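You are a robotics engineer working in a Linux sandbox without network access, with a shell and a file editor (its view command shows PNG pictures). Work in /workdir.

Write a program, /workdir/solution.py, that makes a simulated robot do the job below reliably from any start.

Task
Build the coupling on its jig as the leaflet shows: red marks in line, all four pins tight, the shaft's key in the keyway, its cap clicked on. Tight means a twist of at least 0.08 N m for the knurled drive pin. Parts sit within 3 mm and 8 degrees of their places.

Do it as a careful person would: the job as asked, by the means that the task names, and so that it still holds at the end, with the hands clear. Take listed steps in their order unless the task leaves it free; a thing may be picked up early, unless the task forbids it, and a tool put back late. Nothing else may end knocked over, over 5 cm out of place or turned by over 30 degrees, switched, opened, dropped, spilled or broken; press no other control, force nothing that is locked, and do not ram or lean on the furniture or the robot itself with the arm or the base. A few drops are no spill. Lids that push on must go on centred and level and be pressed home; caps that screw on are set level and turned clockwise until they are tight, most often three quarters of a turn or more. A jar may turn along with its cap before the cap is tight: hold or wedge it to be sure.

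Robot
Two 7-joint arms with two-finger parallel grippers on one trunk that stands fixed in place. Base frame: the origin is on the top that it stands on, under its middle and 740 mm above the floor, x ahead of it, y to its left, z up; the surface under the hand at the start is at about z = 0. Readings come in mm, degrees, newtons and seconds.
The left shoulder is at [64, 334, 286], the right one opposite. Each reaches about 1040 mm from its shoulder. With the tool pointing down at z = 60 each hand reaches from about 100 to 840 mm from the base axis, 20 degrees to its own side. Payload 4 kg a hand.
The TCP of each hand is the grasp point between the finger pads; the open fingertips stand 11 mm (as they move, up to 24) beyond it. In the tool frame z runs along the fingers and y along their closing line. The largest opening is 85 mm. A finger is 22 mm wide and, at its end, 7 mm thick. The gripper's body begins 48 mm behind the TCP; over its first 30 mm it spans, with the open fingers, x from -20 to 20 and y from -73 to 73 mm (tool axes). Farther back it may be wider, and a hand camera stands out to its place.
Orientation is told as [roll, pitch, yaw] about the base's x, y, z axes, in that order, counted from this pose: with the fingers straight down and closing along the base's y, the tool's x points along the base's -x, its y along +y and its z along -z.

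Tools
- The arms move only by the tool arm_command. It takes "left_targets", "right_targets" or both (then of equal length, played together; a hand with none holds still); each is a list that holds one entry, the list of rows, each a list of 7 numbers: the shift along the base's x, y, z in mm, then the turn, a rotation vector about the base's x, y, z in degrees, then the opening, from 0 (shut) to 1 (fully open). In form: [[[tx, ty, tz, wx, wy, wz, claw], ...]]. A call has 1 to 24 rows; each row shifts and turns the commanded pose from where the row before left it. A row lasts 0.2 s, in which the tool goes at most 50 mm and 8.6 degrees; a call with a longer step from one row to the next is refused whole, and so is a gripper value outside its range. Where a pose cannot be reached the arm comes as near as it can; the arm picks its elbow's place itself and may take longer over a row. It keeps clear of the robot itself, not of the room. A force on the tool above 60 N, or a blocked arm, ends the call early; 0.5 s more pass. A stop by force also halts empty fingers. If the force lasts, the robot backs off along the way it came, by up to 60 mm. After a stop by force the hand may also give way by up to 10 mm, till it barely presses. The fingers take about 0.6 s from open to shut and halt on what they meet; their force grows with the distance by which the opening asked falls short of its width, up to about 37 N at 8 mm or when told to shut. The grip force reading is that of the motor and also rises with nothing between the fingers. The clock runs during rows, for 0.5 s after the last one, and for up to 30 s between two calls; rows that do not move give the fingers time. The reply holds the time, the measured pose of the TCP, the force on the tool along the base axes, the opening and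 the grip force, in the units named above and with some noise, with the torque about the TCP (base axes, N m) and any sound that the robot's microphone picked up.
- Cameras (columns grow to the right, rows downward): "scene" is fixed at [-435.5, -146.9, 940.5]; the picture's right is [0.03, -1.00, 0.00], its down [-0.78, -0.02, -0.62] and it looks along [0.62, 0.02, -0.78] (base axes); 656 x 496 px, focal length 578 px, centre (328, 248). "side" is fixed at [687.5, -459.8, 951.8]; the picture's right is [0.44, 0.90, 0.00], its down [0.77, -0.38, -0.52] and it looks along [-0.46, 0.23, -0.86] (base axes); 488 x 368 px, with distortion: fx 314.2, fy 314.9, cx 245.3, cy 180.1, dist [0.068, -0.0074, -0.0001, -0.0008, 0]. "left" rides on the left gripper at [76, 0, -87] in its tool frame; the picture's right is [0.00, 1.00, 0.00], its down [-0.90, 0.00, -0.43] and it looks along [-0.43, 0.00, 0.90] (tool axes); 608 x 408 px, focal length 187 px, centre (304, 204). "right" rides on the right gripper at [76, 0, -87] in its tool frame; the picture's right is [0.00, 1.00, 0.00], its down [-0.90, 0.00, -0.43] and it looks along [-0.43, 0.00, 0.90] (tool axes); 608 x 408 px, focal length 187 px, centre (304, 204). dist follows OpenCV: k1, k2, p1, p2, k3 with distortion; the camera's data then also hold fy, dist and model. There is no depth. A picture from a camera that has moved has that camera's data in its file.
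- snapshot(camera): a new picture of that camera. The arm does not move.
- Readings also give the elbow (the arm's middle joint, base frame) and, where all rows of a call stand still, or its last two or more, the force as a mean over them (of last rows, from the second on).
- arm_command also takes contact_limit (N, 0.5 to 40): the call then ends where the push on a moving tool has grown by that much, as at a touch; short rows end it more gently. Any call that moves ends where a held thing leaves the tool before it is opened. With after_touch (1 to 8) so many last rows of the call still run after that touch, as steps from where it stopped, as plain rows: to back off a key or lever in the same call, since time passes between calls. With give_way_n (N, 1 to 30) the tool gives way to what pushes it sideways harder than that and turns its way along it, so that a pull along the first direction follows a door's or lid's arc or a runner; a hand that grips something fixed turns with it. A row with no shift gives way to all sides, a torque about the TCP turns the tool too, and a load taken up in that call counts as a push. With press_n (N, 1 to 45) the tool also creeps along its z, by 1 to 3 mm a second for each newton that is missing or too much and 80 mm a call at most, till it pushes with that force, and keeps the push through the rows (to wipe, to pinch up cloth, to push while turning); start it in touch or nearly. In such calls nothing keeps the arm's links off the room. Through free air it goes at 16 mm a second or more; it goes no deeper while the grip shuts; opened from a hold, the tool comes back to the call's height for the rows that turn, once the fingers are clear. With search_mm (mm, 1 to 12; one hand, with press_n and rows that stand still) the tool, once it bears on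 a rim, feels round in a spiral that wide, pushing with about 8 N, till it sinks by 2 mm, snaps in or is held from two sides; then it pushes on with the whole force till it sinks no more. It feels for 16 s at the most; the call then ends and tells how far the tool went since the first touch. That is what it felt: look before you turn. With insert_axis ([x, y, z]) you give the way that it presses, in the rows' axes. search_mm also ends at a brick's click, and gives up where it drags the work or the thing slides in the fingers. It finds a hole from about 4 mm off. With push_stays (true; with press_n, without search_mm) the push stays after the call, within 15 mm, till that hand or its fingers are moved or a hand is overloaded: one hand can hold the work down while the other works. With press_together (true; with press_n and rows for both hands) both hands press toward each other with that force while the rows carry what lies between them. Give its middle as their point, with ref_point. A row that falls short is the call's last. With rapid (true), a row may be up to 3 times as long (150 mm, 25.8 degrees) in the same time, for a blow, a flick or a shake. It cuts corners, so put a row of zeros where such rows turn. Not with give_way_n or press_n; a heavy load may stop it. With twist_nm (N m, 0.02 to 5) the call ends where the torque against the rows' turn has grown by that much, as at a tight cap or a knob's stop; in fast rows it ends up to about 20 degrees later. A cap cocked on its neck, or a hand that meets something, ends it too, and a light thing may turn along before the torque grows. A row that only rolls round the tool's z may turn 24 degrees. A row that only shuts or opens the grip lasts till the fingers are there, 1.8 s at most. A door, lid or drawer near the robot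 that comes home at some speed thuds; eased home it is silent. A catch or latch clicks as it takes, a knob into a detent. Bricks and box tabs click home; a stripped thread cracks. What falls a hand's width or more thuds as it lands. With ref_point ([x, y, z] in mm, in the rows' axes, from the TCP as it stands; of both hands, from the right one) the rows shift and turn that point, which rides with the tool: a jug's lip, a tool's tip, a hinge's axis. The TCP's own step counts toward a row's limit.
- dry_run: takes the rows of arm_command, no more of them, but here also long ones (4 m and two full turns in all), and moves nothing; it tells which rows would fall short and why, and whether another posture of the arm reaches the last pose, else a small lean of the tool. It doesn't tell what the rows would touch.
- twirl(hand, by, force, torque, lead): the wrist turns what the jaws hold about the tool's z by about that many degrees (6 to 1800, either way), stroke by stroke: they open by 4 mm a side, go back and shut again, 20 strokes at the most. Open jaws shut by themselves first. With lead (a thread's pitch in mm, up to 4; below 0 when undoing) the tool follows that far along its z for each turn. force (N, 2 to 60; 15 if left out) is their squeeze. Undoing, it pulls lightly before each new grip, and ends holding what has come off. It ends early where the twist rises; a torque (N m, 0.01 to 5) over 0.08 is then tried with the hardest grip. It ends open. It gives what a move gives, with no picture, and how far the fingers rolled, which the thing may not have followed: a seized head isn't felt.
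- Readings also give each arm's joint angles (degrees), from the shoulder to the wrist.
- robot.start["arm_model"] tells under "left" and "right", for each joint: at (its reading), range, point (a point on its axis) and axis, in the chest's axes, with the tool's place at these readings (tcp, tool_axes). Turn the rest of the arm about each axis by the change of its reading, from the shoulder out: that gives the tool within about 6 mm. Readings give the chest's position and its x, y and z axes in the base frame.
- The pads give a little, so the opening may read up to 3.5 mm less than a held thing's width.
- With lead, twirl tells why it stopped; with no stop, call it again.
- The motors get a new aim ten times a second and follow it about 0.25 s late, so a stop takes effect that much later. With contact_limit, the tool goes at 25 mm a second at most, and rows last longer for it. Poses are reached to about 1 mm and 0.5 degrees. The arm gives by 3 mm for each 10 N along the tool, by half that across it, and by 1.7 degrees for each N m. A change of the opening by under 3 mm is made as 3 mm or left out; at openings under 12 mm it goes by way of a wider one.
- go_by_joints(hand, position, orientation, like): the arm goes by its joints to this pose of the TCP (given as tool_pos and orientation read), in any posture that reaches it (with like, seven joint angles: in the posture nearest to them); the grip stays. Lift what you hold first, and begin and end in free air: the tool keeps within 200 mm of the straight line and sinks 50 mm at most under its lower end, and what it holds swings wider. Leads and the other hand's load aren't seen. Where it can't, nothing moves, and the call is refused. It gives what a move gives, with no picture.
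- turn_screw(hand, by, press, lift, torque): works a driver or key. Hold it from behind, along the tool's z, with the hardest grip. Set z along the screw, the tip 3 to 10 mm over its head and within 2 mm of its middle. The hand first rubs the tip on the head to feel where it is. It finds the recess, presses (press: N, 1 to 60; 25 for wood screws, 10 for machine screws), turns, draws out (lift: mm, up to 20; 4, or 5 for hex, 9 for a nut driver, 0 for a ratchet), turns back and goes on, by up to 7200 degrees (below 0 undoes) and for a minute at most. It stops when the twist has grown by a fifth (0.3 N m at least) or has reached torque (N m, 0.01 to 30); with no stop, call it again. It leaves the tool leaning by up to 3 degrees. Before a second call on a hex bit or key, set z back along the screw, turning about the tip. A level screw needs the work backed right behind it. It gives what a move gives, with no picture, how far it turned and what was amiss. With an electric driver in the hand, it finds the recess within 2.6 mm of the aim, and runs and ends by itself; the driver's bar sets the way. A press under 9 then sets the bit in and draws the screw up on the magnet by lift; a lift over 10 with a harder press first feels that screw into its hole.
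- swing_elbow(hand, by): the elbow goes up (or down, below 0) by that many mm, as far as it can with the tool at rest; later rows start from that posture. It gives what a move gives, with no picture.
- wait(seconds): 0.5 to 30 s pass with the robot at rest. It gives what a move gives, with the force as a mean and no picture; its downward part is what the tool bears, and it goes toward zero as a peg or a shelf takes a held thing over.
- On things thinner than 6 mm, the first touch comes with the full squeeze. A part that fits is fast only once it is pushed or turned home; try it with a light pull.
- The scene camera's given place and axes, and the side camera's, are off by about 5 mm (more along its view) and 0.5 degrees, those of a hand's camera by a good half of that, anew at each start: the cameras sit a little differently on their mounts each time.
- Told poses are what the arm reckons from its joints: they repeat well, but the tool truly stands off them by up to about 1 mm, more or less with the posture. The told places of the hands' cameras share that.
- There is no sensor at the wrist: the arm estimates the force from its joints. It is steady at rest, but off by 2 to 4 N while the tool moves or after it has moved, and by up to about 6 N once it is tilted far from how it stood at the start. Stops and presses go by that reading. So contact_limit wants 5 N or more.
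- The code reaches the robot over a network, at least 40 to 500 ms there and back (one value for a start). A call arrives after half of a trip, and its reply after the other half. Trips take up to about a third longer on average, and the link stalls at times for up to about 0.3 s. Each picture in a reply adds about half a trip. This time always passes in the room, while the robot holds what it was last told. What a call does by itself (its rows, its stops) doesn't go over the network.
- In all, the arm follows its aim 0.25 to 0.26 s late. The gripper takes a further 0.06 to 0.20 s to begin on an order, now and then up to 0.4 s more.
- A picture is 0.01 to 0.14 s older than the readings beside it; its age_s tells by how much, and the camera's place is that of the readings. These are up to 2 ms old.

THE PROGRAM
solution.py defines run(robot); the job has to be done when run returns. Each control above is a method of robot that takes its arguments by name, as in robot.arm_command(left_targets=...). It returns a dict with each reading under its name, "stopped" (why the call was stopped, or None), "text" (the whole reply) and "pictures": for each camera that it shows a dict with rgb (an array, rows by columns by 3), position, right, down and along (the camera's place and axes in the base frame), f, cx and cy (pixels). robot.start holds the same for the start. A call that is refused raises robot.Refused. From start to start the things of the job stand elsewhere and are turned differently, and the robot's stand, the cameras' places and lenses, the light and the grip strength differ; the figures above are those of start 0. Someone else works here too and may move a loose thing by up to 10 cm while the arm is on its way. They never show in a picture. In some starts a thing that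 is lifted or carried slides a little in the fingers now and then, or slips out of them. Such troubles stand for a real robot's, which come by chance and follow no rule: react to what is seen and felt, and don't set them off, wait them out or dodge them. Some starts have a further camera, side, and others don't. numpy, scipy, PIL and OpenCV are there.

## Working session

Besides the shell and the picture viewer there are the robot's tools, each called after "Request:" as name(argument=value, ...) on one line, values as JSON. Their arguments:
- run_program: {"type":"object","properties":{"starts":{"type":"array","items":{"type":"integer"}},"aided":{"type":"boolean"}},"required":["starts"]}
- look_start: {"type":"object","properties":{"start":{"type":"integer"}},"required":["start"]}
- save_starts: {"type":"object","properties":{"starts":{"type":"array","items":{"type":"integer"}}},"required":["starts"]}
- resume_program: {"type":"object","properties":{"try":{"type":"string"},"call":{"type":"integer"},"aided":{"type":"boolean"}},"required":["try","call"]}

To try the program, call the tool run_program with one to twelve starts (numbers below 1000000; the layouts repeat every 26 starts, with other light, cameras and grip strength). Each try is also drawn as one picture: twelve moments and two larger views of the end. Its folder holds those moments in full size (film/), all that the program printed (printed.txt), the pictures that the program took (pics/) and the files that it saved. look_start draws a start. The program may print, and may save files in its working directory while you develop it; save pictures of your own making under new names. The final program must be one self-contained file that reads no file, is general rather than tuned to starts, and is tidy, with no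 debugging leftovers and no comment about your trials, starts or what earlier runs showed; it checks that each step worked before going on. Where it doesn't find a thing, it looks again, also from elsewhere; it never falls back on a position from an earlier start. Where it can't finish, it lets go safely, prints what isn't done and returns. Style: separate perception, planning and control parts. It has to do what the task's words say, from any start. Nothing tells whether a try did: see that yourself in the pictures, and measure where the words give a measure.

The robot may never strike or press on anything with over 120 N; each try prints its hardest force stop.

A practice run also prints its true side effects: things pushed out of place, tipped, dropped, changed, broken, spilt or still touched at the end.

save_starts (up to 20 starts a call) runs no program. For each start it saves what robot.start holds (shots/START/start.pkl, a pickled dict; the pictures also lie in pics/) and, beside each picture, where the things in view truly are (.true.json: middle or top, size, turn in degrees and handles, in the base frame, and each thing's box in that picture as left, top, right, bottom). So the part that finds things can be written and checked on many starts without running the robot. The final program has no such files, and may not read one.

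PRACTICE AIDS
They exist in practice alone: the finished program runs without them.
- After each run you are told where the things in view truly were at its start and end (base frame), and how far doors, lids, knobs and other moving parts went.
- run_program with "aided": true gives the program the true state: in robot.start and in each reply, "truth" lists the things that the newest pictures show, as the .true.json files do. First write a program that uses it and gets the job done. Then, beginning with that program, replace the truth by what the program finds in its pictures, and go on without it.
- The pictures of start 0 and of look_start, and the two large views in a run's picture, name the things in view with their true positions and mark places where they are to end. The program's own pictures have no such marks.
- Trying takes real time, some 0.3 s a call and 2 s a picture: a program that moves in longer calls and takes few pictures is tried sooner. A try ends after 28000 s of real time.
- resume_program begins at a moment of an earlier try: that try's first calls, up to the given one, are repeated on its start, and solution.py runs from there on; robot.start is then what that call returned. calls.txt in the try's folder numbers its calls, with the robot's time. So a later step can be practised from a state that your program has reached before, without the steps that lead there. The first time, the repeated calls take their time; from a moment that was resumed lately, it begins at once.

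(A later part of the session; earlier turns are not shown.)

```bash
cd /workdir && cat src/40_arm.py src/50_plan.py
```

```text
# ======================================================================================
# Planning: the robot's shape and kinematics, obstacles, paths and grasps
# ======================================================================================

FINGER_HALF_WIDTH = 11.0
FULL_OPENING = 85.0


def fingertip_reach(opening):
    """How far the fingertips stand beyond the TCP; the fingers ride on parallel links."""
    return np.sqrt(56.8 ** 2 - (opening / 2 - 5.5) ** 2) - 32.2


def hand_spheres(opening):
    """Spheres (x, y, z, radius) in the tool frame that cover the hand and the wrist."""
    tip, jaw = fingertip_reach(opening), opening / 2
    spheres = [(0, 0, -112, 40), (0, 0, -150, 41), (0, 0, -190, 39), (0, 0, -230, 39), (0, 0, -270, 44),
               (84, 0, -103, 24), (55, 0, -118, 12), (-45, 0, -92, 20), (-45, 0, -117, 20)]
    for s in (-1, 1):
        spheres += [(x, s * (jaw + y), tip - 1, 1) for x in (-10, -3.5, 3.5, 10) for y in (1, 6)]
        spheres += [(x, s * (jaw + 3.5), tip - back, 3.8) for x in (-7.5, 0, 7.5) for back in (5, 12, 19)]
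        spheres += [(x, s * (jaw + 5.5), tip - back, 5.5) for x in (-5.5, 5.5) for back in (27, 35)]
        spheres += [(0, s * (jaw + 16), tip - 52, 15), (0, s * (jaw / 2 + 36), tip / 2 - 62, 17),
                    (0, s * 55, -75, 19), (0, s * 18, -70, 22), (62, s * 24, -152, 26)]
    return np.array(spheres, float)


class Block:
    """A convex obstacle, given by its faces as (outward normal, offset) in the frame of a pose."""

    def __init__(self, pose, faces, margin):
        faces = np.array(faces, float)
        self.normals = faces[:, :3] @ pose[:3, :3].T
        self.offsets = faces[:, 3] + self.normals @ pose[:3, 3] + margin

    @classmethod
    def box(cls, pose, length, width, height, margin):
        return cls(pose, [(1, 0, 0, length / 2), (-1, 0, 0, length / 2), (0, 1, 0, width / 2),
                          (0, -1, 0, width / 2), (0, 0, 1, height)], margin)

    def gap(self, points):
        return (points @ self.normals.T - self.offsets).max(-1)


class Post:
    """An upright cylinder."""

    def __init__(self, centre, radius, top, margin):
        self.centre, self.radius, self.top = np.array(centre[:2], float), radius + margin, top + margin

    def gap(self, points):
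        side = np.hypot(points[..., 0] - self.centre[0], points[..., 1] - self.centre[1]) - self.radius
        above = points[..., 2] - self.top
        return np.where((side > 0) & (above > 0), np.hypot(side, above), np.maximum(side, above))


def segment_gap(points, a, b):
    along = b - a
    t = ((points - a) * along).sum(-1) / np.maximum((along * along).sum(-1), 1e-9)
    return np.linalg.norm(points - a - np.clip(t, 0, 1)[..., None] * along, axis=-1)


class Rod:
    """A cylinder with round ends."""

    def __init__(self, a, b, radius, margin):
        self.a, self.b, self.radius = np.array(a, float), np.array(b, float), radius + margin

    def gap(self, points):
        return segment_gap(points, self.a, self.b) - self.radius


def each_gap(solids, centres, radii, cap):
    """For each solid its smallest gap, up to the cap, to each set of spheres (... x n x 3)."""
    gaps = np.full((len(solids), *centres.shape[:-2]), float(cap))
    middle = centres.mean(-2)
    extent = (np.linalg.norm(centres - middle[..., None, :], axis=-1) + radii).max(-1)
    for gap, solid in zip(gaps, solids):
        near = solid.gap(middle) - extent < cap
        if near.any():
            gap[near] = np.minimum(cap, (solid.gap(centres[near]) - radii).min(-1))
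    return gaps


def least_gap(solids, centres, radii, cap=40.0):
    return each_gap(solids, centres, radii, cap).min(0, initial=cap)


FLOOR = Block(np.eye(4), [(0, 0, 1, 0)], 0.5)
HEADROOM = Block(np.eye(4), [(0, 0, 1, SHAFT.length)], 4.0)  # no loose part stands higher
SELF_MARGIN = 15.0
MAST = [Post((0, 0), 52, 50, 8.0),
        Block.box(upright((-12, 0, 0)), 190, 68, 114, SELF_MARGIN),
        Rod((0, 0, 110), (-150, 0, 680), 24, SELF_MARGIN),
        Rod((-150, 0, 700), (-150, 0, 900), 100, SELF_MARGIN)]


class ArmModel:
    """Kinematics and rough shape of one arm; all methods take many postures at once."""

    JOINT_AXES = (2, 1, 2, 1, 2, 1, 2)
    # Links as (joints before it, both ends as (sideways, up) in the stretched arm, radius).
    LINKS = ((0, (0, 0), (0, 200), 47), (1, (-22, 286), (32, 286), 50), (2, (32, 300), (12, 470), 46),
             (3, (12, 470), (32, 690), 46), (3, (-22, 706), (32, 706), 50), (4, (-20, 720), (0, 880), 42),
             (5, (0, 880), (-15, 1010), 37), (5, (-20, 1021), (20, 1021), 40))

    def __init__(self, start, side):
        model = start["arm_model"][side]
        chest = make_pose(start["chest position"], np.array(start["chest axes"], float).T)
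        carry, self.points, self.signs = chest, [], []
        for axis, point, at, index in zip(model["axis"], model["point"], model["at"], self.JOINT_AXES):
            self.points.append(apply(carry, [point])[0])
            self.signs.append(np.sign((carry[:3, :3] @ axis)[index]))
            back = Rotation.from_rotvec(-at * unit(axis), degrees=True).as_matrix()
            carry = carry @ make_pose(point - back @ point, back)
        self.points, self.signs = np.array(self.points), np.array(self.signs)
        self.tool = carry @ make_pose(model["tcp"], np.array(model["tool_axes"], float).T)
        self.tool[:3, :3] = np.round(self.tool[:3, :3])
        self.low, self.high = np.array(model["range"], float).T
        self.base = np.array([*self.points[0, :2], 0.0])
        self.shoulder = self.base + UP * self.points[1, 2]
        self.upper, self.fore, self.hand = np.diff([*self.points[[1, 3, 5], 2], self.tool[2, 3]])
        outward = np.sign(self.points[2, 1] - self.points[0, 1])
        self.link_ends = np.array([[self.base + (0, outward * y, z) for y, z in ends] for _, *ends, _ in self.LINKS])
        self.link_radii = np.array([link[3] for link in self.LINKS], float)

    def frames(self, joints):
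        """How each link, from the base out, is moved from its place in the stretched arm."""
        frames = [np.broadcast_to(np.eye(4), joints.shape[:-1] + (4, 4))]
        for k, index in enumerate(self.JOINT_AXES):
            turn = spin(index, self.signs[k] * joints[..., k])
            frames.append(frames[-1] @ make_pose(self.points[k] - turn @ self.points[k], turn))
        return frames

    def forward(self, joints):
        return self.frames(joints)[-1] @ self.tool

    def links(self, frames):
        return np.stack([apply(frames[link[0]], ends) for link, ends in zip(self.LINKS, self.link_ends)], -3)

    def joint_room(self, joints):
        return np.minimum(joints - self.low, self.high - joints).min(-1)

    def inverse(self, poses, swivel, shoulder_flip, wrist_flip):
        """Joint angles for tool poses with the elbow swung by swivel, and whether they reach them."""
        aim = poses[..., :3, 3] - self.hand * poses[..., :3, 2]
        for _ in range(4):
            joints = self._inverse_without_offsets(aim, poses[..., :3, :3], swivel, shoulder_flip, wrist_flip)
            miss = poses[..., :3, 3] - self.forward(joints)[..., :3, 3]
            aim = aim + miss
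        return joints, np.linalg.norm(miss, axis=-1) < 1.5

    def _inverse_without_offsets(self, wrist, axes, swivel, shoulder_flip, wrist_flip):
        span = np.linalg.norm(wrist - self.shoulder, axis=-1, keepdims=True)
        out = (wrist - self.shoulder) / span
        span = np.clip(span, self.upper - self.fore + 1, self.upper + self.fore - 1)
        along = (self.upper ** 2 - self.fore ** 2 + span ** 2) / (2 * span)
        high = unit(UP - out * out[..., 2:])
        swivel = np.radians(swivel)[..., None]
        upper = along * out + np.sqrt(self.upper ** 2 - along ** 2) * (
            np.cos(swivel) * high + np.sin(swivel) * np.cross(out, high))
        fore = unit(span * out - upper)
        a1 = azimuth_of(upper) + 180.0 * shoulder_flip
        a2 = np.degrees(np.arccos(np.clip(upper[..., 2] / self.upper, -1, 1))) * (1 - 2 * shoulder_flip)
        frame = spin(2, a1) @ spin(1, a2)
        local = np.einsum("...ji,...j->...i", frame, fore)
        a3, a4 = azimuth_of(local), np.degrees(np.arccos(np.clip(local[..., 2], -1, 1)))
        rest = np.swapaxes(frame @ spin(2, a3) @ spin(1, a4), -1, -2) @ axes @ self.tool[:3, :3].T
        a5 = azimuth_of(rest[..., 2]) + 180.0 * wrist_flip
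        a6 = np.degrees(np.arccos(np.clip(rest[..., 2, 2], -1, 1))) * (1 - 2 * wrist_flip)
        a7 = np.degrees(np.arctan2(rest[..., 2, 1], -rest[..., 2, 0])) + 180.0 * wrist_flip
        return wrap(np.stack([a1, a2, a3, a4, a5, a6, a7], -1) * self.signs)

    def follow(self, joints, poses):
        """The postures that the arm passes as its tool goes to the poses with least joint motion."""
        for _ in range(5):
            frames = self.frames(joints)
            tool = frames[-1] @ self.tool
            axes = np.stack([s * f[..., :3, i] for f, i, s in zip(frames, self.JOINT_AXES, self.signs)], -2)
            pivots = np.stack([apply(f, [p])[..., 0, :] for f, p in zip(frames, self.points)], -2)
            jacobian = np.concatenate([np.cross(axes, tool[..., None, :3, 3] - pivots) / 300.0, axes], -1)
            turn = 0.5 * np.cross(tool[..., :3, :3], poses[..., :3, :3], axis=-2).sum(-1)
            miss = np.concatenate([(poses[..., :3, 3] - tool[..., :3, 3]) / 300.0, turn], -1)
            normal = np.swapaxes(jacobian, -1, -2) @ jacobian + 1e-4 * np.eye(6)
            joints = joints + np.degrees(jacobian @ np.linalg.solve(normal, miss[..., None]))[..., 0]
        return joints, np.linalg.norm(miss, axis=-1) < 0.003


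def part_solids(part, margin=2.0):
    if 6.0 < part.tilt < 174.0 and part.kind.length > part.kind.radius:
        return [Rod(part.point(z0 + min(r, (z1 - z0) / 2) / 2), part.point(z1 - min(r, (z1 - z0) / 2) / 2), r, margin)
                for r, z0, z1 in part.kind.profile]
    rise = np.sin(np.radians(part.tilt))
    return [Post(part.middle, r, max(part.point(z0)[2], part.point(z1)[2]) + r * rise, margin)
            for r, z0, z1 in part.kind.profile]


def part_spheres(kind, in_hand):
    """Spheres in the tool frame that cover a held part."""
    spheres = []
    for radius, z0, z1 in kind.profile:
        if radius > z1 - z0:
            spheres += [(*p, 9.0) for r in (radius - 7, radius / 2) for p in circle(r, (z0 + z1) / 2, int(r / 2.5) + 3)]
        else:
            spheres += [(0, 0, z, radius + 1) for z in np.linspace(z0 + radius / 2, z1 - radius / 2, 4)]
    spheres = np.array(spheres, float)
    return np.column_stack([apply(in_hand, spheres[:, :3]), spheres[:, 3]])


@dataclass
class Reach:
    """One way for an arm to do something: the tool poses in turn, and the posture at the first."""
    side: str
    poses: np.ndarray
    joints: np.ndarray
    cost: float
    index: int


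class Planner:
    """Finds postures and paths that keep clear of the room, the parts and the robot itself."""

    POSTURES = grid([0, -20, 20, -42, 42, -65, 65], [0, 1], [0, 1])
    FOLDS = ((-28, 100), (-20, 90), (-10, 80), (8, 72))  # shoulder and elbow angles that keep the hand high and near
    ROOMY = 20.0  # a gap beyond this is as good as any

    def __init__(self, start, station):
        self.station = station
        self.models = {side: ArmModel(start, side) for side in SIDES}
        self.joints = {side: np.array(start[f"{side}_joint angles"], float) for side in SIDES}
        self.camera_place = {side: apply(np.linalg.inv(self.models[side].forward(self.joints[side])),
                                         [start["pictures"][side]["position"]])[0] for side in SIDES}
        self.rest = {}
        self.leeway = 0.0  # more room for the furniture, once an arm has touched something
        self.random = np.random.default_rng(0)

    # ---- obstacles

    def leaflet(self, margin):
        width, depth, height = LEAFLET
        slope = spin(1, -LEAFLET_LEAN)[:, 0]
        return Block(self.station.leaflet, [(*slope, slope[0] * depth / 2), (-1, 0, 0, depth / 2), (0, 0, 1, height),
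                                            (0, 0, -1, 0), (0, 1, 0, width / 2), (0, -1, 0, width / 2)], margin)

    def furniture(self):
        station = self.station
        stock = [(1, 0, 0, STOCK_DEPTH - station.wall), (0, 0, 1, STOCK_HEIGHT)]
        return [self.leaflet(12.0 + self.leeway), Block(station.jig, [(1, 0, 0, -station.wall)], 40.0 + self.leeway),
                *(Block(station.jig, [*stock, (0, sign, 0, -STOCK_ASIDE)], 10.0 + self.leeway) for sign in (-1, 1))]

    def known_solids(self, without=()):
        jig = self.station.jig
        solids = [Post(jig[:3, 3], FLANGE_RADIUS, JIG_TOP, 1.0)]
        solids += [Block.box(jig @ upright((x, y, 0)), *size, 1.5) for x, y, *size in (JIG_PLATE, *RACKS)]
        return solids + [s for part in self.station.parts if part not in without for s in part_solids(part)]

    def bench_solids(self, without=()):
        """What is known to stand on the bench, and the room that parts still to be found may take up."""
        unknown = [HEADROOM, Post(self.station.jig[:3, 3], FLANGE_RADIUS, self.station.coupling_top()[2] + 25.0, 4.0)]
        return self.known_solids(without) + ([] if self.station.surveyed else unknown)

    def arm_solids(self, side, joints):
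        model = self.models[side]
        frames = model.frames(joints)
        rods = [Rod(a, b, r, SELF_MARGIN) for (a, b), r in zip(model.links(frames), model.link_radii)]
        wrist, palm, left, right = apply(frames[-1] @ model.tool, [(0, 0, -300), (25, 0, -130), (0, 45, -20), (0, -45, -20)])
        return rods + [Rod(palm, end, r, SELF_MARGIN) for end, r in ((wrist, 55), (left, 60), (right, 60), (palm, 90))]

    def large_solids(self, side, other_at_rest=True):
        other = other_side(side)
        joints = self.rest[other] if other_at_rest and other in self.rest else self.joints[other]
        return self.furniture() + MAST + self.arm_solids(other, joints)

    def robot_spheres(self, hands):
        """Spheres that cover the whole robot as it stands, to tell what it hides in a picture."""
        pole = MAST[2]
        spheres = [(*p, 24) for p in np.linspace(pole.a, pole.b, 30)] + [(0, 0, 12, 52), (0, 0, 60, 45)]
        spheres += [(*p, 16) for p in grid(np.linspace(-92, 68, 9), [-19, 0, 19], [103])]
        for side, model in self.models.items():
            frames, hand = model.frames(self.joints[side]), hands[side]
            spheres += [(*p, r) for ends, r in zip(model.links(frames), model.link_radii) for p in np.linspace(*ends, 8)]
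            spheres += list(np.column_stack([apply(frames[-1] @ model.tool, hand[:, :3]), hand[:, 3]]))
        return np.array(spheres)

    # ---- gaps

    def hand_gap(self, poses, spheres, solids):
        centres = apply(poses, spheres[:, :3])
        return least_gap(solids, centres, spheres[:, 3])

    def limb_gap(self, side, joints, spheres, large):
        """The gap of the arm's links to large things, and of its hand to its own links."""
        model = self.models[side]
        frames = model.frames(joints)
        ends = model.links(frames)
        shares = np.linspace(0, 1, 4)[:, None]
        centres = ends[..., 2:, None, 0, :] * (1 - shares) + ends[..., 2:, None, 1, :] * shares
        radii = np.repeat(model.link_radii[2:], len(shares))
        centres = centres.reshape(joints.shape[:-1] + (len(radii), 3))
        gap = np.minimum(least_gap(large, centres, radii), (centres[..., 2] - radii).min(-1) - 80.0)
        hand = apply(frames[-1] @ model.tool, spheres[:, :3])
        for k in range(4):
            own = segment_gap(hand, ends[..., k, None, 0, :], ends[..., k, None, 1, :]) - spheres[:, 3]
            gap = np.minimum(gap, own.min(-1) - model.link_radii[k] - SELF_MARGIN)
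        return gap

    # ---- postures

    def reach(self, side, poses, spheres, solids, costs=0.0, limit=40, carried_from=None):
        """Ways to pass the tool poses of each row (n x k x 4 x 4) in one posture, the best first.

        spheres holds the hand's spheres for each of the k poses; carried_from, the postures that a load comes from."""
        model, large = self.models[side], self.large_solids(side)
        wrists = poses[..., :3, 3] - model.hand * poses[..., :3, 2]
        span = np.linalg.norm(wrists - model.shoulder, axis=-1)
        rows = np.flatnonzero(((span > 245) & (span < model.upper + model.fore - 4)).all(-1))
        costs = np.broadcast_to(costs, len(poses))
        origins = np.broadcast_to(self.joints[side] if carried_from is None else carried_from, (len(poses), 7))
        toll = 1 / 250 if carried_from is None else 1 / 60
        gaps = np.full((len(solids + large) + 1, len(rows)), self.ROOMY)
        for k in reversed(range(poses.shape[1])):
            centres = apply(poses[rows, k], spheres[k][:, :3])
            gaps = np.minimum(gaps, each_gap([FLOOR, *solids, *large], centres, spheres[k][:, 3], self.ROOMY))
            rows, gaps = rows[gaps.min(0) >= 0], gaps[:, gaps.min(0) >= 0]
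        costs = costs[rows] + ((1 - gaps[1:] / self.ROOMY) ** 4 + ramp(gaps[1:], 3.0, 0.0)).sum(0)
        order = np.argsort(costs, kind="stable")
        found = []
        for first in range(0, len(order), 60):
            batch = order[first:first + 60]
            joints, cost = self._postures(side, poses[rows[batch]], spheres[-1], large, origins[rows[batch]], toll)
            found += [Reach(side, poses[rows[b]], q, c + costs[b], rows[b])
                      for b, q, c in zip(batch, joints, cost) if np.isfinite(c)]
            if len(found) >= limit:
                break
        return sorted(found, key=lambda way: way.cost)

    def _postures(self, side, poses, spheres, large, origins, toll):
        model, count = self.models[side], len(self.POSTURES)
        options = np.tile(self.POSTURES, (len(poses), 1))
        row = np.repeat(np.arange(len(poses)), count)
        first, ok = model.inverse(poses[row, 0], *options.T)
        cost = (options[:, 0] / 45) ** 2 + 0.5 * options[:, 1] + 0.3 * options[:, 2]
        cost += toll * np.abs((first - origins[row]) * [1, 1, 1, 1, 1, 1, 0.5]).max(-1)
        alive = np.flatnonzero(ok)
        joints = first[alive]
        for k in range(poses.shape[1]):
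            if k:
                joints, ok = model.follow(joints, poses[row[alive], k])
                alive, joints = alive[ok], joints[ok]
            room = np.minimum(model.joint_room(joints) + 4.0 * (joints[:, 3] > 130), np.abs(joints[:, 5]) - 6.0)
            room = np.minimum(room, np.minimum(joints[:, 3] - 6.0, model.joint_room(joints) * 3))
            alive, joints, room = alive[room > 6], joints[room > 6], room[room > 6]
            gap = self.limb_gap(side, joints, spheres, large)
            cost[alive] += (np.maximum(0, 1 - room / 25) ** 2 * 2 + np.maximum(0, 1 - gap / 40) ** 2 * 2) / poses.shape[1]
            alive, joints = alive[gap >= 0], joints[gap >= 0]
        total = np.full(len(row), np.inf)
        total[alive] = cost[alive]
        best = total.reshape(-1, count).argmin(-1) + count * np.arange(len(poses))
        return first[best], total[best]

    def viewpoint(self, side, target, aim, spheres, heading=None, lean=0.0):
        """The best pose from which the target lies at the aim, a point of the tool frame; or None."""
        options = grid(np.arange(0, 360, 15), np.arange(-45, 61, 15))
        poses = tool_pose((0, 0, 0), *options.T)
        poses[:, :3, 3] = target - apply(poses, [aim])[:, 0]
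        costs = ((options[:, 1] - lean) / 20) ** 2
        if heading is not None:
            costs += (wrap(options[:, 0] - heading) / 30) ** 2
        eyes = apply(poses, [self.camera_place[side]])
        lines = eyes + np.linspace(0, 0.95, 12)[:, None] * (target - eyes)
        blockers = [self.leaflet(12.0), *MAST, *(Post(m.base, 47, 330, 10.0) for m in self.models.values())]
        costs += 6.0 * (least_gap(blockers, lines, np.zeros(12)) < -5)
        ways = self.reach(side, poses[:, None], [spheres], self.bench_solids() + [HEADROOM], costs, limit=12)
        return ways[0] if ways else None

    def choose_rest(self):
        """For each arm a high, folded posture that it can swing to and that points away from the work."""
        spheres, large = hand_spheres(FULL_OPENING), self.furniture() + MAST
        for side, model in self.models.items():
            swings = np.arange(-160, 161, 5.0)
            joints = np.array([[[swing, lean, 0, bend, 0, 100, 0] for swing in swings]
                               for lean, bend in self.FOLDS]) * model.signs
            tool = model.forward(joints)
            gap = np.minimum(self.limb_gap(side, joints, spheres, large), self.hand_gap(tool, spheres, large))
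            blocked = np.cumsum(gap < self.ROOMY, axis=1)
            now = np.argmin(np.abs(joints[0, :, 0] - self.joints[side][0]))
            free = (blocked == blocked[:, now, None]) & (gap >= self.ROOMY)
            elbow = model.links(model.frames(joints))[..., 4, 0, :]
            intrusion = sum(np.exp(-np.linalg.norm((point - busy)[..., :2], axis=-1) / 200)
                            for point in (tool[..., :3, 3], elbow)
                            for busy in (self.station.jig[:3, 3], self.models[other_side(side)].base))
            score = 10 * free + gap / 400 - intrusion - np.abs(swings - swings[now]) / 1500
            self.rest[side] = joints[np.unravel_index(np.argmax(score), score.shape)]
```

```bash
cd /workdir && cat src/52_path.py src/55_grasp.py
```

```text
class PathSearch:
    """Finds straight joint moves that lead an arm to a posture, with a load kept low and over the open bench."""

    STOP_COST = 20.0  # a stop on the way counts as so many degrees of joint motion
    LEG_HEIGHTS = (14.0, 14.0, 14.0, 25.0, 42.0, 60.0, 80.0, 105.0)

    def __init__(self, planner, side, start, goal, hand, load, clearance):
        self.planner, self.side, self.model = planner, side, planner.models[side]
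        self.ends = np.array([start, goal])
        self.load, self.spheres, self.clearance = load, np.vstack([hand, load]), clearance
        self.large = planner.large_solids(side, other_at_rest=False)
        self.solids = planner.bench_solids() + self.large + [FLOOR]
        self.end_tools = self.model.forward(self.ends)
        self.end_gaps = np.minimum(self._gaps(self.ends, self.end_tools), 10.0)

    def find(self):
        """The postures to go to in turn, or None."""
        if not len(self.load) and np.isfinite(self._leg_costs(self.ends[:1], self.ends[1:])[0]):
            return self._in_short_legs(self.ends)
        for spread, count, lowered in ((12.0, 80, 600), (25.0, 200, 150), (45.0, 400, 0)):
            vias = [self._scattered(count, spread), *map(self._withdrawn, self.ends)]
            if len(self.load) and lowered:
                vias.append(self._lowered(lowered, 4.0 * spread))
            vias = np.vstack(vias)
            vias = vias[(self.model.joint_room(vias) > 6) & (np.abs(vias[:, 5]) > 12) & (vias[:, 3] > 15)]
            route = self._cheapest_route(np.vstack([self.ends, vias[self._clear(vias)]]))
            if route is not None:
                return self._in_short_legs(route)
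        return None

    def _gaps(self, joints, tools):
        """For each posture the hand's gap to each solid, and last the gap of the arm's links."""
        gaps = each_gap(self.solids, apply(tools, self.spheres[:, :3]), self.spheres[:, 3], self.clearance + 10.0)
        return np.stack([*gaps, self.planner.limb_gap(self.side, joints, self.spheres, self.large)], -1)

    def _clear(self, joints):
        """Whether postures keep the clearance; near its ends a path needs no more from a solid than these have."""
        tools = self.model.forward(joints)
        away = np.linalg.norm(tools[..., None, :3, 3] - self.end_tools[:, :3, 3], axis=-1)
        needed = np.minimum(self.clearance, (self.end_gaps - 3.0 + 0.12 * away[..., None]).min(-2))
        return (self._gaps(joints, tools) >= needed).all(-1) & (tools[..., 2, 2] < -0.05)

    def _load_place(self, tools):
        """Where the load's middle is over the bench, with the height of its lowest point."""
        centres = apply(tools, self.load[:, :3])
        return np.concatenate([centres[..., :2].mean(-2), (centres[..., 2:] - self.load[:, 3:]).min(-2)], -1)

    def _hazard(self, joints):
        """How bad it would be if the load fell from each posture; 1 for an empty hand."""
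        if not len(self.load):
            return np.ones(joints.shape[:-1])
        place = self._load_place(self.model.forward(joints))
        jig = self.planner.station.jig
        x, y, height = np.moveaxis((place - jig[:3, 3]) @ jig[:3, :3], -1, 0)
        nooks = ramp(np.hypot(x, y), 130.0, 60.0) + ramp(np.linalg.norm(place[..., :2], axis=-1), 190.0, 100.0)
        brink = ramp(np.maximum(x - BENCH_FRONT, np.abs(y) - WORK_ASIDE), -140.0, 0.0)
        return np.maximum(height / 15.0, 1.0) + 5.0 * nooks + 10.0 * brink

    def _lengths(self, a, b):
        shifts = self.model.forward(a)[..., :3, 3] - self.model.forward(b)[..., :3, 3]
        return self.STOP_COST + np.abs(a - b).max(-1) + 0.2 * np.linalg.norm(shifts, axis=-1)

    def _leg_costs(self, a, b):
        ok = np.ones(len(a), bool)
        steps = np.abs((b - a) * [1, 1, 1, 1, 0.6, 0.6, 0.3]).max(-1) / 1.0 + 2
        for most in (5, 15, 400):
            if ok.any():
                ok[ok] = self._clear(np.linspace(a[ok], b[ok], int(min(most, steps[ok].max())))).all(0)
        return np.where(ok, self._lengths(a, b) * self._hazard(np.linspace(a, b, 7)).mean(0), np.inf)

    def _cheapest_route(self, nodes):
        """Searches on guessed costs, and works out the true ones only for the legs that look best."""
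        hazard = self._hazard(nodes)
        costs = self._lengths(nodes[:, None], nodes[None]) * (hazard[:, None] + hazard) / 2
        known = np.eye(len(nodes), dtype=bool)
        for turn in range(40):
            if turn == 39:
                costs[~known] = np.inf
            (outward, inward), (_, onward) = dijkstra(costs, indices=[0, 1], return_predecessors=True)
            if not np.isfinite(inward[0]):
                return None
            route = [0]
            while route[-1] != 1:
                route.append(onward[route[-1]])
            if known[route[:-1], route[1:]].all():
                return nodes[route]
            through = np.where(known, np.inf, outward[:, None] + costs + inward)
            a, b = np.unravel_index(np.argsort(through, axis=None)[:60], through.shape)
            costs[a, b] = costs[b, a] = self._leg_costs(nodes[a], nodes[b])
            known[a, b] = known[b, a] = True

    def _between(self, count):
        shares = self.planner.random.choice([0.0, 0.25, 0.5, 0.75, 1.0, 1.0], (count, 1))
        return shares, self.ends[0] + shares * (self.ends[1] - self.ends[0])

    def _scattered(self, count, spread):
        _, joints = self._between(count)
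        return joints + self.planner.random.normal(0, spread, joints.shape) * [1, 0.7, 0.7, 0.7, 0.5, 0.7, 0.5]

    def _lowered(self, count, spread):
        """Postures about the direct way that hold the load a little over the bench or over what stands on it."""
        random, (first, last) = self.planner.random, self._load_place(self.end_tools)
        shares, joints = self._between(count)
        places = first + np.clip(shares + random.normal(0, 0.3, shares.shape), 0, 1) * (last - first)
        places += random.normal(0, 1, places.shape) * spread * random.choice([0.1, 1.0, 1.7], shares.shape)
        places[:, 2] = random.choice([*self.LEG_HEIGHTS, first[2], last[2], last[2]], len(places))
        tools = self.model.forward(joints)
        for share in (0.5, 1.0):
            joints, ok = self.model.follow(joints, shifted(tools, share * (places - self._load_place(tools))))
        return joints[ok]

    def _withdrawn(self, joints):
        """Postures near this one with the tool raised or the arm folded."""
        postures = [[joints[0], lean, 0, bend, 0, np.copysign(100, joints[5]), joints[6]] for lean, bend in Planner.FOLDS]
        pose = self.model.forward(joints)
        for height in (25, 50, 75, 100, 150, 200, 250, 300):
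            joints, ok = self.model.follow(joints, shifted(pose, height * UP))
            postures += [joints] if ok else []
        return np.array(postures)

    def _in_short_legs(self, postures):
        """Splits legs until each keeps near its chord, as go_by_joints demands."""
        legs = []
        for a, b in zip(postures, postures[1:]):
            places = self.model.forward(np.linspace(a, b, 13))[:, :3, 3]
            sink = places[[0, -1], 2].min() - places[:, 2].min()
            if sink > 25 or segment_gap(places, places[0], places[-1]).max() > 110:
                legs += self._in_short_legs([a, (a + b) / 2, b])
            elif np.abs(b - a).max() > 0.2:
                legs.append(b)
        return legs


@dataclass
class Grip:
    """One way of holding a part, with the tool poses that hold it so."""
    poses: np.ndarray
    width: float
    cost: float
    firm: bool = True  # good enough to fit the part with


@dataclass
class Transfer:
    part: Part
    seat: Seat
    pick: Reach  # the look, two poses on the way in, the grasp open and shut, two poses on the way up
    place: Reach  # the hover, half way down, the release, two poses on the way out
    start: np.ndarray  # the part's pose that this was planned for
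    width: float
    opening: float
    cost: float

    @property
    def side(self):
        return self.pick.side

    @property
    def end(self):
        """The part's pose when the hand lets go of it."""
        return self.place.poses[2] @ np.linalg.inv(self.pick.poses[4]) @ self.start


@dataclass
class Drag:
    part: Part
    way: Reach  # two poses on the way in, the grasp, half way along, the release, a pose on the way out
    opening: float
    squeeze: bool  # if not, one finger pushes the part and the other keeps it from rolling away
    cost: float


LOOK_DISTANCE = 60.0
HOVER_HEIGHT = 16.0
LIFT_HEIGHT = 20.0
RELEASE_PLAY = 9.0


def pad_poses(point, depth, width, headings, lean):
    """Tool poses with level jaws that reach so deep below a point, the pads bearing there as broadly as they can."""
    sine, cosine = abs(np.sin(np.radians(lean))), np.cos(np.radians(lean))
    aside = max(0.0, FINGER_HALF_WIDTH - depth / max(2 * sine, 1e-6))
    back = (depth - (FINGER_HALF_WIDTH - aside) * sine) / cosine
    poses = tool_pose((0, 0, 0), np.asarray(headings, float), lean)
    poses[:, :3, 3] = point - apply(poses, [(-np.sign(lean) * aside, 0.0, fingertip_reach(width) - back)])[:, 0]
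    return poses


def standing_grips(part):
    """From above, round whichever end is up; last, aslant and so shallow that the part can be laid down."""
    kind, inverted = part.kind, part.tilt > 90.0
    frame = (part.reversed() if inverted else part).pose
    depth = min(kind.grip_depth / 2, 12.0)
    along = kind.length - kind.grip_depth + depth
    width = 2 * kind.radius_at(kind.length - along if inverted else along)
    headings = np.arange(0.0, 360.0, 7.5)
    grips = [Grip(frame @ pad_poses(along * UP, depth, width, headings, lean), width, abs(lean) / 8)
             for lean in (0, 12, -12, 25, -24, 38, -38, 50, 62)]
    if kind.length > kind.radius:
        aslant = pad_poses((max(kind.length - 11.0, 18.5), 0, 0), kind.radius - 2.0, width, [180], 45)
        grips.append(Grip(frame @ upright((0, 0, 0), headings) @ make_pose(axes=spin(1, -90.0)) @ aslant, width, 8.0))
    return [grip for grip in grips if grip.width < FULL_OPENING]


def lying_grips(part):
    """Across the part near its top end; then, only to bring it into the open, elsewhere along it or by its ends."""
    kind, axis = part.kind, part.pose[:3, 2]
    level = make_pose(part.point(0.0), spin(2, azimuth_of(axis)) @ spin(1, part.tilt - 90.0))
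    depth, top = min(kind.radius - 2.0, 10.5), max(kind.length - 11.0, 13.5)
    stances = [(0.0, 180, 45), (0.2, 180, 35), (0.5, 180, 55), (0.6, 180, 22), (0.8, 0, -18), (1.0, 0, 0), (1.6, 180, 0),
               (2.0, 0, 22), (2.0, 180, -18), (2.5, 0, 45), (3.0, 0, 60)]
    places = [(0.0, top, depth), (1.0, top + 5.0, depth - 2.0), (2.0, top + 11.0, depth - 2.0)]
    if kind.length > 40.0:
        places += [(2.5, 18.0, 3.0), (3.0, 8.0, 3.0), (3.5, 0.0, 3.0)]
    grips = []
    for place_cost, along, reach in places:
        width = 2 * kind.radius_at(along + FINGER_HALF_WIDTH - 4.0)
        grips += [Grip(level @ pad_poses((along, 0, 0), reach, width, [heading], lean), width, place_cost + cost,
                       firm=place_cost < 1.5) for cost, heading, lean in stances]
    for aside, lean in grid([0, -4, 4, -7, 7], [0, 15, -15, 30, 45]):
        poses = pad_poses((kind.length / 2, aside, 0), 3.0 + abs(lean) / 15, kind.length, [90, -90], lean)
        if abs(aside) < 5.0 or lean == 0:
            grips += [Grip(level @ pose[None], kind.length, 2.0 + abs(aside) / 5 + abs(lean) / 20, False) for pose in poses]
    return [grip for grip in grips if grip.width < FULL_OPENING]


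def grips_for(part):
    return lying_grips(part) if part.lying else standing_grips(part)


def loose_grips(part):
    """Tool poses that straddle a part any way at all; their costs; whether they reach low enough to squeeze it."""
    kind, poses, costs, low = part.kind, [], [], []
    headings = np.arange(0.0, 360.0, 15.0)
    skews = np.abs(np.sin(np.radians(2.0 * (headings - azimuth_of(part.pose[:3, 2]))))) * part.lying
    for along in np.linspace(6.0, kind.length - 6.0, max(3, int(kind.length / 15))):
        point, radius = part.point(along), kind.radius_at(along)
        for below, lean in grid([0.7, 0.2, -0.15, -0.45], [0, 20, -20, 35, -35, 50, -50, 62, 72]):
            poses.append(pad_poses(point + (4.0 - below * radius) * UP, 4.0, 2 * radius, headings, lean))
            costs.append(1.5 * skews + abs(lean) / 40 + 3.0 * (0.7 - below) + (below < 0.0) * abs(along - kind.balance) / 4)
            low += [below > 0.0] * len(headings)
    return np.vstack(poses), np.concatenate(costs), np.array(low)


def seated_poses(seat, kind, hold):
    """All poses that count as that seat. A part that is to lie is rolled so that the hand is above it."""
    part = Part(kind, shifted(seat.pose, seat.short * UP))
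    if part.lying:
        part.pose = part.pose @ upright((0, 0, 0), -azimuth_of(-hold[2, :3]))
    turns = np.arange(-seat.freedom, seat.freedom + 1.0, 15.0)
    return slid(part.pose, grid([0], [0], turns), upright(part.middle))


class TransferPlanner:
    """Chooses the arm, the grip and the postures that take a part to a seat."""

    PLAYS = ((20.0, 0.0), (12.0, 0.5), (7.0, 1.5), (4.5, 3.0))  # how much wider than the part the jaws open, and its cost
    AWKWARD = 6.5  # a transfer that costs more is better done in two

    def __init__(self, planner):
        self.planner, self.station = planner, planner.station
        self.failed_grasps = []
        self.known_picks = {}

    def lift_of(self, part):
        """The shift that takes a part clear of what it lies in or against, and out from under the jig's flange."""
        spheres = part_spheres(part.kind, part.pose)
        outward = (spheres[:, :3] - self.station.jig[:3, 3]) * (1, 1, 0)
        under = FLANGE_RADIUS + 8.0 + spheres[:, 3] - np.linalg.norm(outward, axis=1)
        aside = max(under.max(), 0.0) * unit(outward[under.argmax()]) * (part.middle[2] < JIG_TOP - 15.0)
        shifts = aside + (LIFT_HEIGHT + np.arange(0.0, 70.0, 5.0))[:, None] * UP
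        gaps = least_gap(self.planner.bench_solids([part]), spheres[:, :3] + shifts[:, None], spheres[:, 3])
        return shifts[np.argmax(gaps > -2.0)]

    def picks(self, side, part, grip, opening):
        key = side, grip.poses.tobytes(), opening
        if key not in self.known_picks:
            lift = self.lift_of(part)
            poses = np.stack([*(backed_off(grip.poses, d) for d in (LOOK_DISTANCE, 30.0, 12.0, 0.0)), grip.poses,
                              shifted(grip.poses, lift), shifted(grip.poses, lift + 30.0 * UP)], 1)
            spheres = [hand_spheres(opening)] * 4 + [hand_spheres(grip.width)] * 3
            on_key = ramp(np.abs(grip.poses[:, :3, 1] @ part.pose[:3, 0]), 0.25, 0.7)
            costs = 4.0 * on_key * (part.kind is SHAFT and not part.lying)
            for failed in self.failed_grasps:
                alike = np.abs((grip.poses[:, :3, :3] * failed[:3, :3]).sum(1)).min(-1) > 0.9
                costs += 4.0 * alike * (np.linalg.norm(grip.poses[:, :3, 3] - failed[:3, 3], axis=-1) < 8.0)
            solids = self.planner.bench_solids([part])
            self.known_picks[key] = self.planner.reach(side, poses, spheres, solids, costs, limit=60)
        return self.known_picks[key]

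    def places(self, side, part, seat, tools, hold, width, origins):
        hover = seat.entry - seat.short + (LIFT_HEIGHT if seat.on_bench else HOVER_HEIGHT)
        poses = np.stack([shifted(tools, hover * UP), shifted(tools, hover / 2 * UP), tools,
                          backed_off(tools, 20.0), backed_off(tools, 50.0)], 1)
        loaded = np.vstack([hand_spheres(width), part_spheres(part.kind, hold)])
        spheres = [loaded, hand_spheres(width)] + [hand_spheres(width + RELEASE_PLAY)] * 3
        return self.planner.reach(side, poses, spheres, self.planner.bench_solids([part]), 0.0, 60, origins)

    def options(self, part, seat):
        """The transfers in one grip, as a stream in the order of the grips' costs."""
        steepest = 13.0 if not (part.lying or seat.on_bench) else 85.0
        trials = [(grip.cost + cost, grip, play) for grip in grips_for(part)
                  for play, cost in self.PLAYS if grip.firm or Part(part.kind, seat.pose).lying or not part.lying]
        for cost, grip, play in sorted(trials, key=lambda trial: trial[0]):
            holds = np.linalg.inv(grip.poses) @ part.pose
            tool = seated_poses(seat, part.kind, holds[0])[0] @ np.linalg.inv(holds[0])
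            if -tool[2, 2] > np.cos(np.radians(steepest)):
                opening = min(grip.width + play, FULL_OPENING)
                yield cost, [Transfer(part, seat, pick, place, part.pose, grip.width, opening, cost + pick.cost + place.cost)
                             for side in SIDES for pick, place in self._paired(side, part, seat, grip, opening, holds)]

    def _paired(self, side, part, seat, grip, opening, holds):
        picks = self.picks(side, part, grip, opening)
        if not picks:
            return []
        hold = holds[picks[0].index]
        targets = seated_poses(seat, part.kind, hold)
        if len(targets) > 1:
            places = self.places(side, part, seat, targets @ np.linalg.inv(hold), hold, grip.width, picks[0].joints)
            return [(picks[0], place) for place in places[:1]]
        tools = targets[0] @ np.linalg.inv(holds[[pick.index for pick in picks]])
        places = self.places(side, part, seat, tools, hold, grip.width, [pick.joints for pick in picks])
        return [(picks[place.index], place) for place in places]

    def direct(self, part, seat):
        """The best transfer in one grip, or None."""
        best = None
        for cost, transfers in self.options(part, seat):
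            best = cheapest([best, *transfers])
            if best and best.cost < cost + 2.4:
                break
        return best

    def rate_spots(self, part, spots):
        """For places on the bench, how ill they suit the two arms, and whether the part has room there."""
        planner = self.planner
        solids = planner.bench_solids([part]) + planner.furniture() + MAST
        room = least_gap(solids, spots[:, None] + 5 * UP, np.zeros(1), 200.0) - max(part.kind.radius, 25.0)
        spans = np.array([np.linalg.norm(spots - model.base, axis=1) for model in planner.models.values()])
        costs = (((spans - 470) / 200) ** 4).sum(0) + 3 * np.maximum(0, 1 - room / 60) ** 2
        return costs, (room > 15) & (spans.min(0) > 150)

    def free_spots(self, part):
        """Clear places on the bench, the best first."""
        spots = apply(self.station.jig, grid(np.arange(-200, 201, 20), np.arange(-400, 401, 20), [0]))
        costs, clear = self.rate_spots(part, spots)
        chosen = []
        for k in np.argsort(costs + np.linalg.norm(spots - part.middle, axis=1) / 300.0):
            if clear[k] and all(np.linalg.norm(spots[k] - spot) > 70 for spot in chosen):
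                chosen.append(spots[k])
        return chosen[:10]

    def cost_after(self, first, seat):
        """What it would cost to take a part on to a seat from where a transfer leaves it."""
        first.part.pose = first.end
        second = self.direct(first.part, seat)
        first.part.pose = first.start
        return second.cost if second else np.inf

    def staged(self, part, seat, most):
        """A transfer to a spot on the bench from which the part goes to its seat, each costing less than most; or None."""
        for spot in self.free_spots(part):
            first = self.direct(part, Seat(resting_pose(part.kind, spot, 0.0), on_bench=True))
            if first and first.cost < most and self.cost_after(first, seat) < most:
                return first
        return None

    def laid_down(self, part):
        """A transfer that lays the part on its side in the open, in such a way that it can be stood up there; or None."""
        for spot in self.free_spots(part):
            stand = Seat(resting_pose(part.kind, spot, 0.0), on_bench=True)
            for turn in (0.0, 90.0, -90.0, 180.0):
                pose = lying_pose(part.kind, spot + part.kind.radius * UP, azimuth_of(spot - self.station.jig[:3, 3]) + turn)
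                first = self.direct(part, Seat(pose, freedom=30.0, on_bench=True))
                if first and np.isfinite(self.cost_after(first, stand)):
                    return first
        return None

    def either_end(self, part, plan):
        """What a plan gives for the part, or for it end for end where that makes no difference."""
        transfer = plan(part)
        if part.kind.reversible and part.lying and (transfer is None or transfer.cost > self.AWKWARD):
            part.pose = part.reversed().pose
            transfer = cheapest([transfer, plan(part)])
            part.pose = transfer.start if transfer else part.pose
        return transfer

    def hemmed_in(self, part):
        """Whether the hand would find no room at the part once the flange and the pins are on the jig."""
        station, listed = self.station, self.station.parts
        station.parts = [Part(kind, seat_on(station.jig, kind, place).pose) for kind in (FLANGE, PIN)
                         for place in station.free_places(kind)]
        self.known_picks = {}
        room = any(self.picks(side, part, grip, grip.width + 12.0) for grip in grips_for(part) for side in SIDES)
        station.parts, self.known_picks = listed, {}
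        return not room

    def choose(self, parts, seat, ready):
        """How one of the parts gets to the seat, or at least nearer to it; None if there is no way."""
        self.known_picks = {}
        strays = [part for part in parts if not ready(part)]
        best = cheapest(self.direct(part, seat) for part in parts if ready(part))
        if best and best.cost < self.AWKWARD and not strays:
            return best
        most = best.cost - 2.0 if best and not strays else np.inf
        plans = [(part, lambda p: self.staged(p, seat, most)) for part in strays or parts]
        plans += [(part, self.laid_down) for part in strays if part.kind not in (FLANGE, PIN)]
        return next(filter(None, (self.either_end(part, plan) for part, plan in plans)), best)

    def aside(self, part):
        """A transfer that brings a part into the open, or None."""
        seat = seat_on(self.station.jig, part.kind, self.station.free_places(part.kind)[0])
        return self.choose([part], seat, lambda _: False)

    def clearing(self, part):
        """A transfer that takes away another loose part which is in the hand's way to this one, or None."""
        def gap(other):
            return least_gap(part_solids(other), part_spheres(part.kind, part.pose)[None, :, :3], part.kind.radius)[0]

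        neighbours = sorted((other for other in self.station.loose() if other is not part and gap(other) < 35.0), key=gap)
        return next(filter(None, map(self.aside, neighbours)), None)

    def slides(self, part):
        """The level shifts that a part is free to make, with their costs."""
        shifts = np.vstack([circle(distance, 0.0, 16) for distance in (25.0, 50.0, 80.0)])
        spheres = part_spheres(part.kind, part.pose)
        swept = spheres[:, :3] + np.linspace(0.0, 1.0, 9)[:, None, None, None] * shifts[:, None]
        gaps = each_gap(self.planner.known_solids([part]) + [self.planner.leaflet(0.0)], swept, spheres[:, 3], 0.0)
        shifts = shifts[(gaps >= gaps[:, :1] - 1.5).all((0, 1))]
        costs, _ = self.rate_spots(part, (part.middle + shifts) * (1, 1, 0))
        return shifts, costs + np.linalg.norm(shifts, axis=1) / 100.0

    def dragging(self, part):
        """For a part that no proper grip reaches: how a hand can slide it toward the open, or None."""
        planner, solids = self.planner, self.planner.bench_solids([part])
        (grips, grip_costs, low), (shifts, shift_costs) = loose_grips(part), self.slides(part)
        entries = np.stack([backed_off(grips, distance) for distance in (45.0, 15.0, 0.0)], 1)
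        drags = []
        for play in (8.0, 18.0, 34.0) if part.kind is not FLANGE else ():
            opening = 2 * part.kind.radius + play
            hand = hand_spheres(opening)
            fitting = np.flatnonzero((planner.hand_gap(entries, hand, part_solids(part, 1.5)) >= 0.0).all(-1))
            for side in SIDES:
                ways = planner.reach(side, entries[fitting], [hand] * 3, solids, grip_costs[fitting])[:30]
                rows, moves = np.int32(grid([fitting[way.index] for way in ways], range(len(shifts)))).T
                sideways = np.abs((shifts[moves] * grips[rows, :3, 1]).sum(-1))
                useful = low[rows] | (sideways > np.maximum(0.8 * np.linalg.norm(shifts[moves], axis=-1), play))
                rows, moves = rows[useful], moves[useful]
                ends = shifted(grips[rows], shifts[moves])
                exits = np.stack([shifted(grips[rows], shifts[moves] / 2), ends, backed_off(ends, 45.0)], 1)
                ways = planner.reach(side, np.concatenate([entries[rows], exits], 1), [hand] * 6, solids,
                                     grip_costs[rows] + shift_costs[moves] + ~low[rows] * play / 8)
                drags += [Drag(part, way, opening, low[rows[way.index]], way.cost) for way in ways[:1]]
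        return cheapest(drags)


def cheapest(ways):
    return min(filter(None, ways), key=lambda way: way.cost, default=None)
```

```bash
cd /workdir && grep -l Traceback runs/*/printed.txt | tr '\n' ' '; echo; grep -h REFUSED runs/03*/log.txt | cut -c1-110 | sed 's/[0-9.]\+/N/g' | sort | uniq -c | sort -rn | head; cat tmp/sub.py; grep -h '^>>' runs/03[1-47]*/log.txt | sed 's/ [0-9]:/:/; s/^>> //' | cut -c1-130 | sort | uniq -c | sort -rn | head -50
```

```text
runs/006_start0/printed.txt runs/006_start14/printed.txt runs/010_start0/printed.txt runs/012_start0/printed.txt 
     11   REFUSED go_by_joints it found no way there; nothing moved
def sub(p,*pairs):
    s=open('/workdir/'+p).read()
    for a,b in pairs:
        assert s.count(a)==1,(p,a,s.count(a))
        s=s.replace(a,b)
    open('/workdir/'+p,'w').write(s)
     26 The coupling is built.
     16 The bush was found again.
     13 The pin was found again.
      9 put in the spigot: no spigot is in sight
      9 put in bush: no way to bring a bush to its place
      9 The spigot was not found.
      9 The shaft was found again.
      5 The spigot was found again.
      4 put in pin: the right arm was stopped on its way: stopped (right hand): the held thing left the tool; the commanded pose is now th
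      4 put in bush: the right arm was stopped on its way: stopped (right hand): the held thing left the tool; the commanded pose is now t
      3 put in the shaft, key in the keyway: the right arm was stopped on its way: stopped (right hand): the held thing left the tool; the
      3 put in bush: the left arm was stopped on its way: stopped (left hand): the held thing left the tool; the commanded pose is now the
      3 put in bush: the hand did not get hold of the bush
      2 put in the spigot: the left arm was stopped on its way: stopped (left hand): the held thing left the tool; the commanded pose is n
      2 put in the spigot: the hand did not get hold of the spigot
      2 put in the shaft, key in the keyway: the left arm was stopped on its way: stopped (left hand): the held thing left the tool; the c
      2 put in the shaft, key in the keyway: no way to bring a shaft to its place
      2 put in pin: the pin is not where it was
      2 put in pin: the left arm was stopped on its way: stopped (left hand): the held thing left the tool; the commanded pose is now the 
      2 put in pin: the hand did not get hold of the pin
      2 The flange was found again.
      2 Not done: put in the spigot; put on the spacer; put on the flange, red marks in line; put in pin 1; put in pin 2; put in pin 3; pu
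      1 put on the spacer: the hand did not get hold of the spacer
      1 put on the flange, red marks in line: the right arm was stopped on its way: stopped (right hand): the held thing left the tool; th
      1 put on the flange, red marks in line: the left arm was stopped on its way: stopped (left hand): the held thing left the tool; the 
      1 put on the flange, red marks in line: the flange did not go in
      1 put in the spigot: the spigot slipped in the fingers
      1 put in the spigot: the spigot is not where it was
      1 put in the spigot: the right arm was stopped on its way: stopped (right hand): the held thing left the tool; the commanded pose is
      1 put in the spigot: the right arm was stopped on its way: stopped (right hand): the force on the tool passed its limit at 79 N (the
      1 put in the spigot: the right arm was stopped on its way: stopped (right hand): the force on the tool passed its limit at 69 N (the
      1 put in the spigot: the left arm was stopped on its way: stopped (left hand): the force on the tool passed its limit at 73 N (the r
      1 put in the spigot: the left arm was stopped on its way: stopped (left hand): the force on the tool passed its limit at 69 N (the r
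      1 put in the spigot: the left arm was stopped on its way: stopped (left hand): the force on the tool passed its limit at 68 N (the r
      1 put in the shaft, key in the keyway: the shaft slipped in the fingers
      1 put in the shaft, key in the keyway: the shaft does not show in its seat
      1 put in the shaft, key in the keyway: the hand did not get hold of the shaft
      1 put in pin: the pin slipped in the fingers
      1 put in pin: the pin does not show in its seat
      1 put in pin: no pin is in sight
      1 put in pin: no clear way to carry the pin
      1 put in bush: the bush slipped in the fingers
      1 The pin was not found.
      1 Not done: put in the shaft, key in the keyway; click on the cap
      1 Not done: put in bush 4; put in the spigot; put on the spacer; put on the flange, red marks in line; put in pin 1; put in pin 2; p
```

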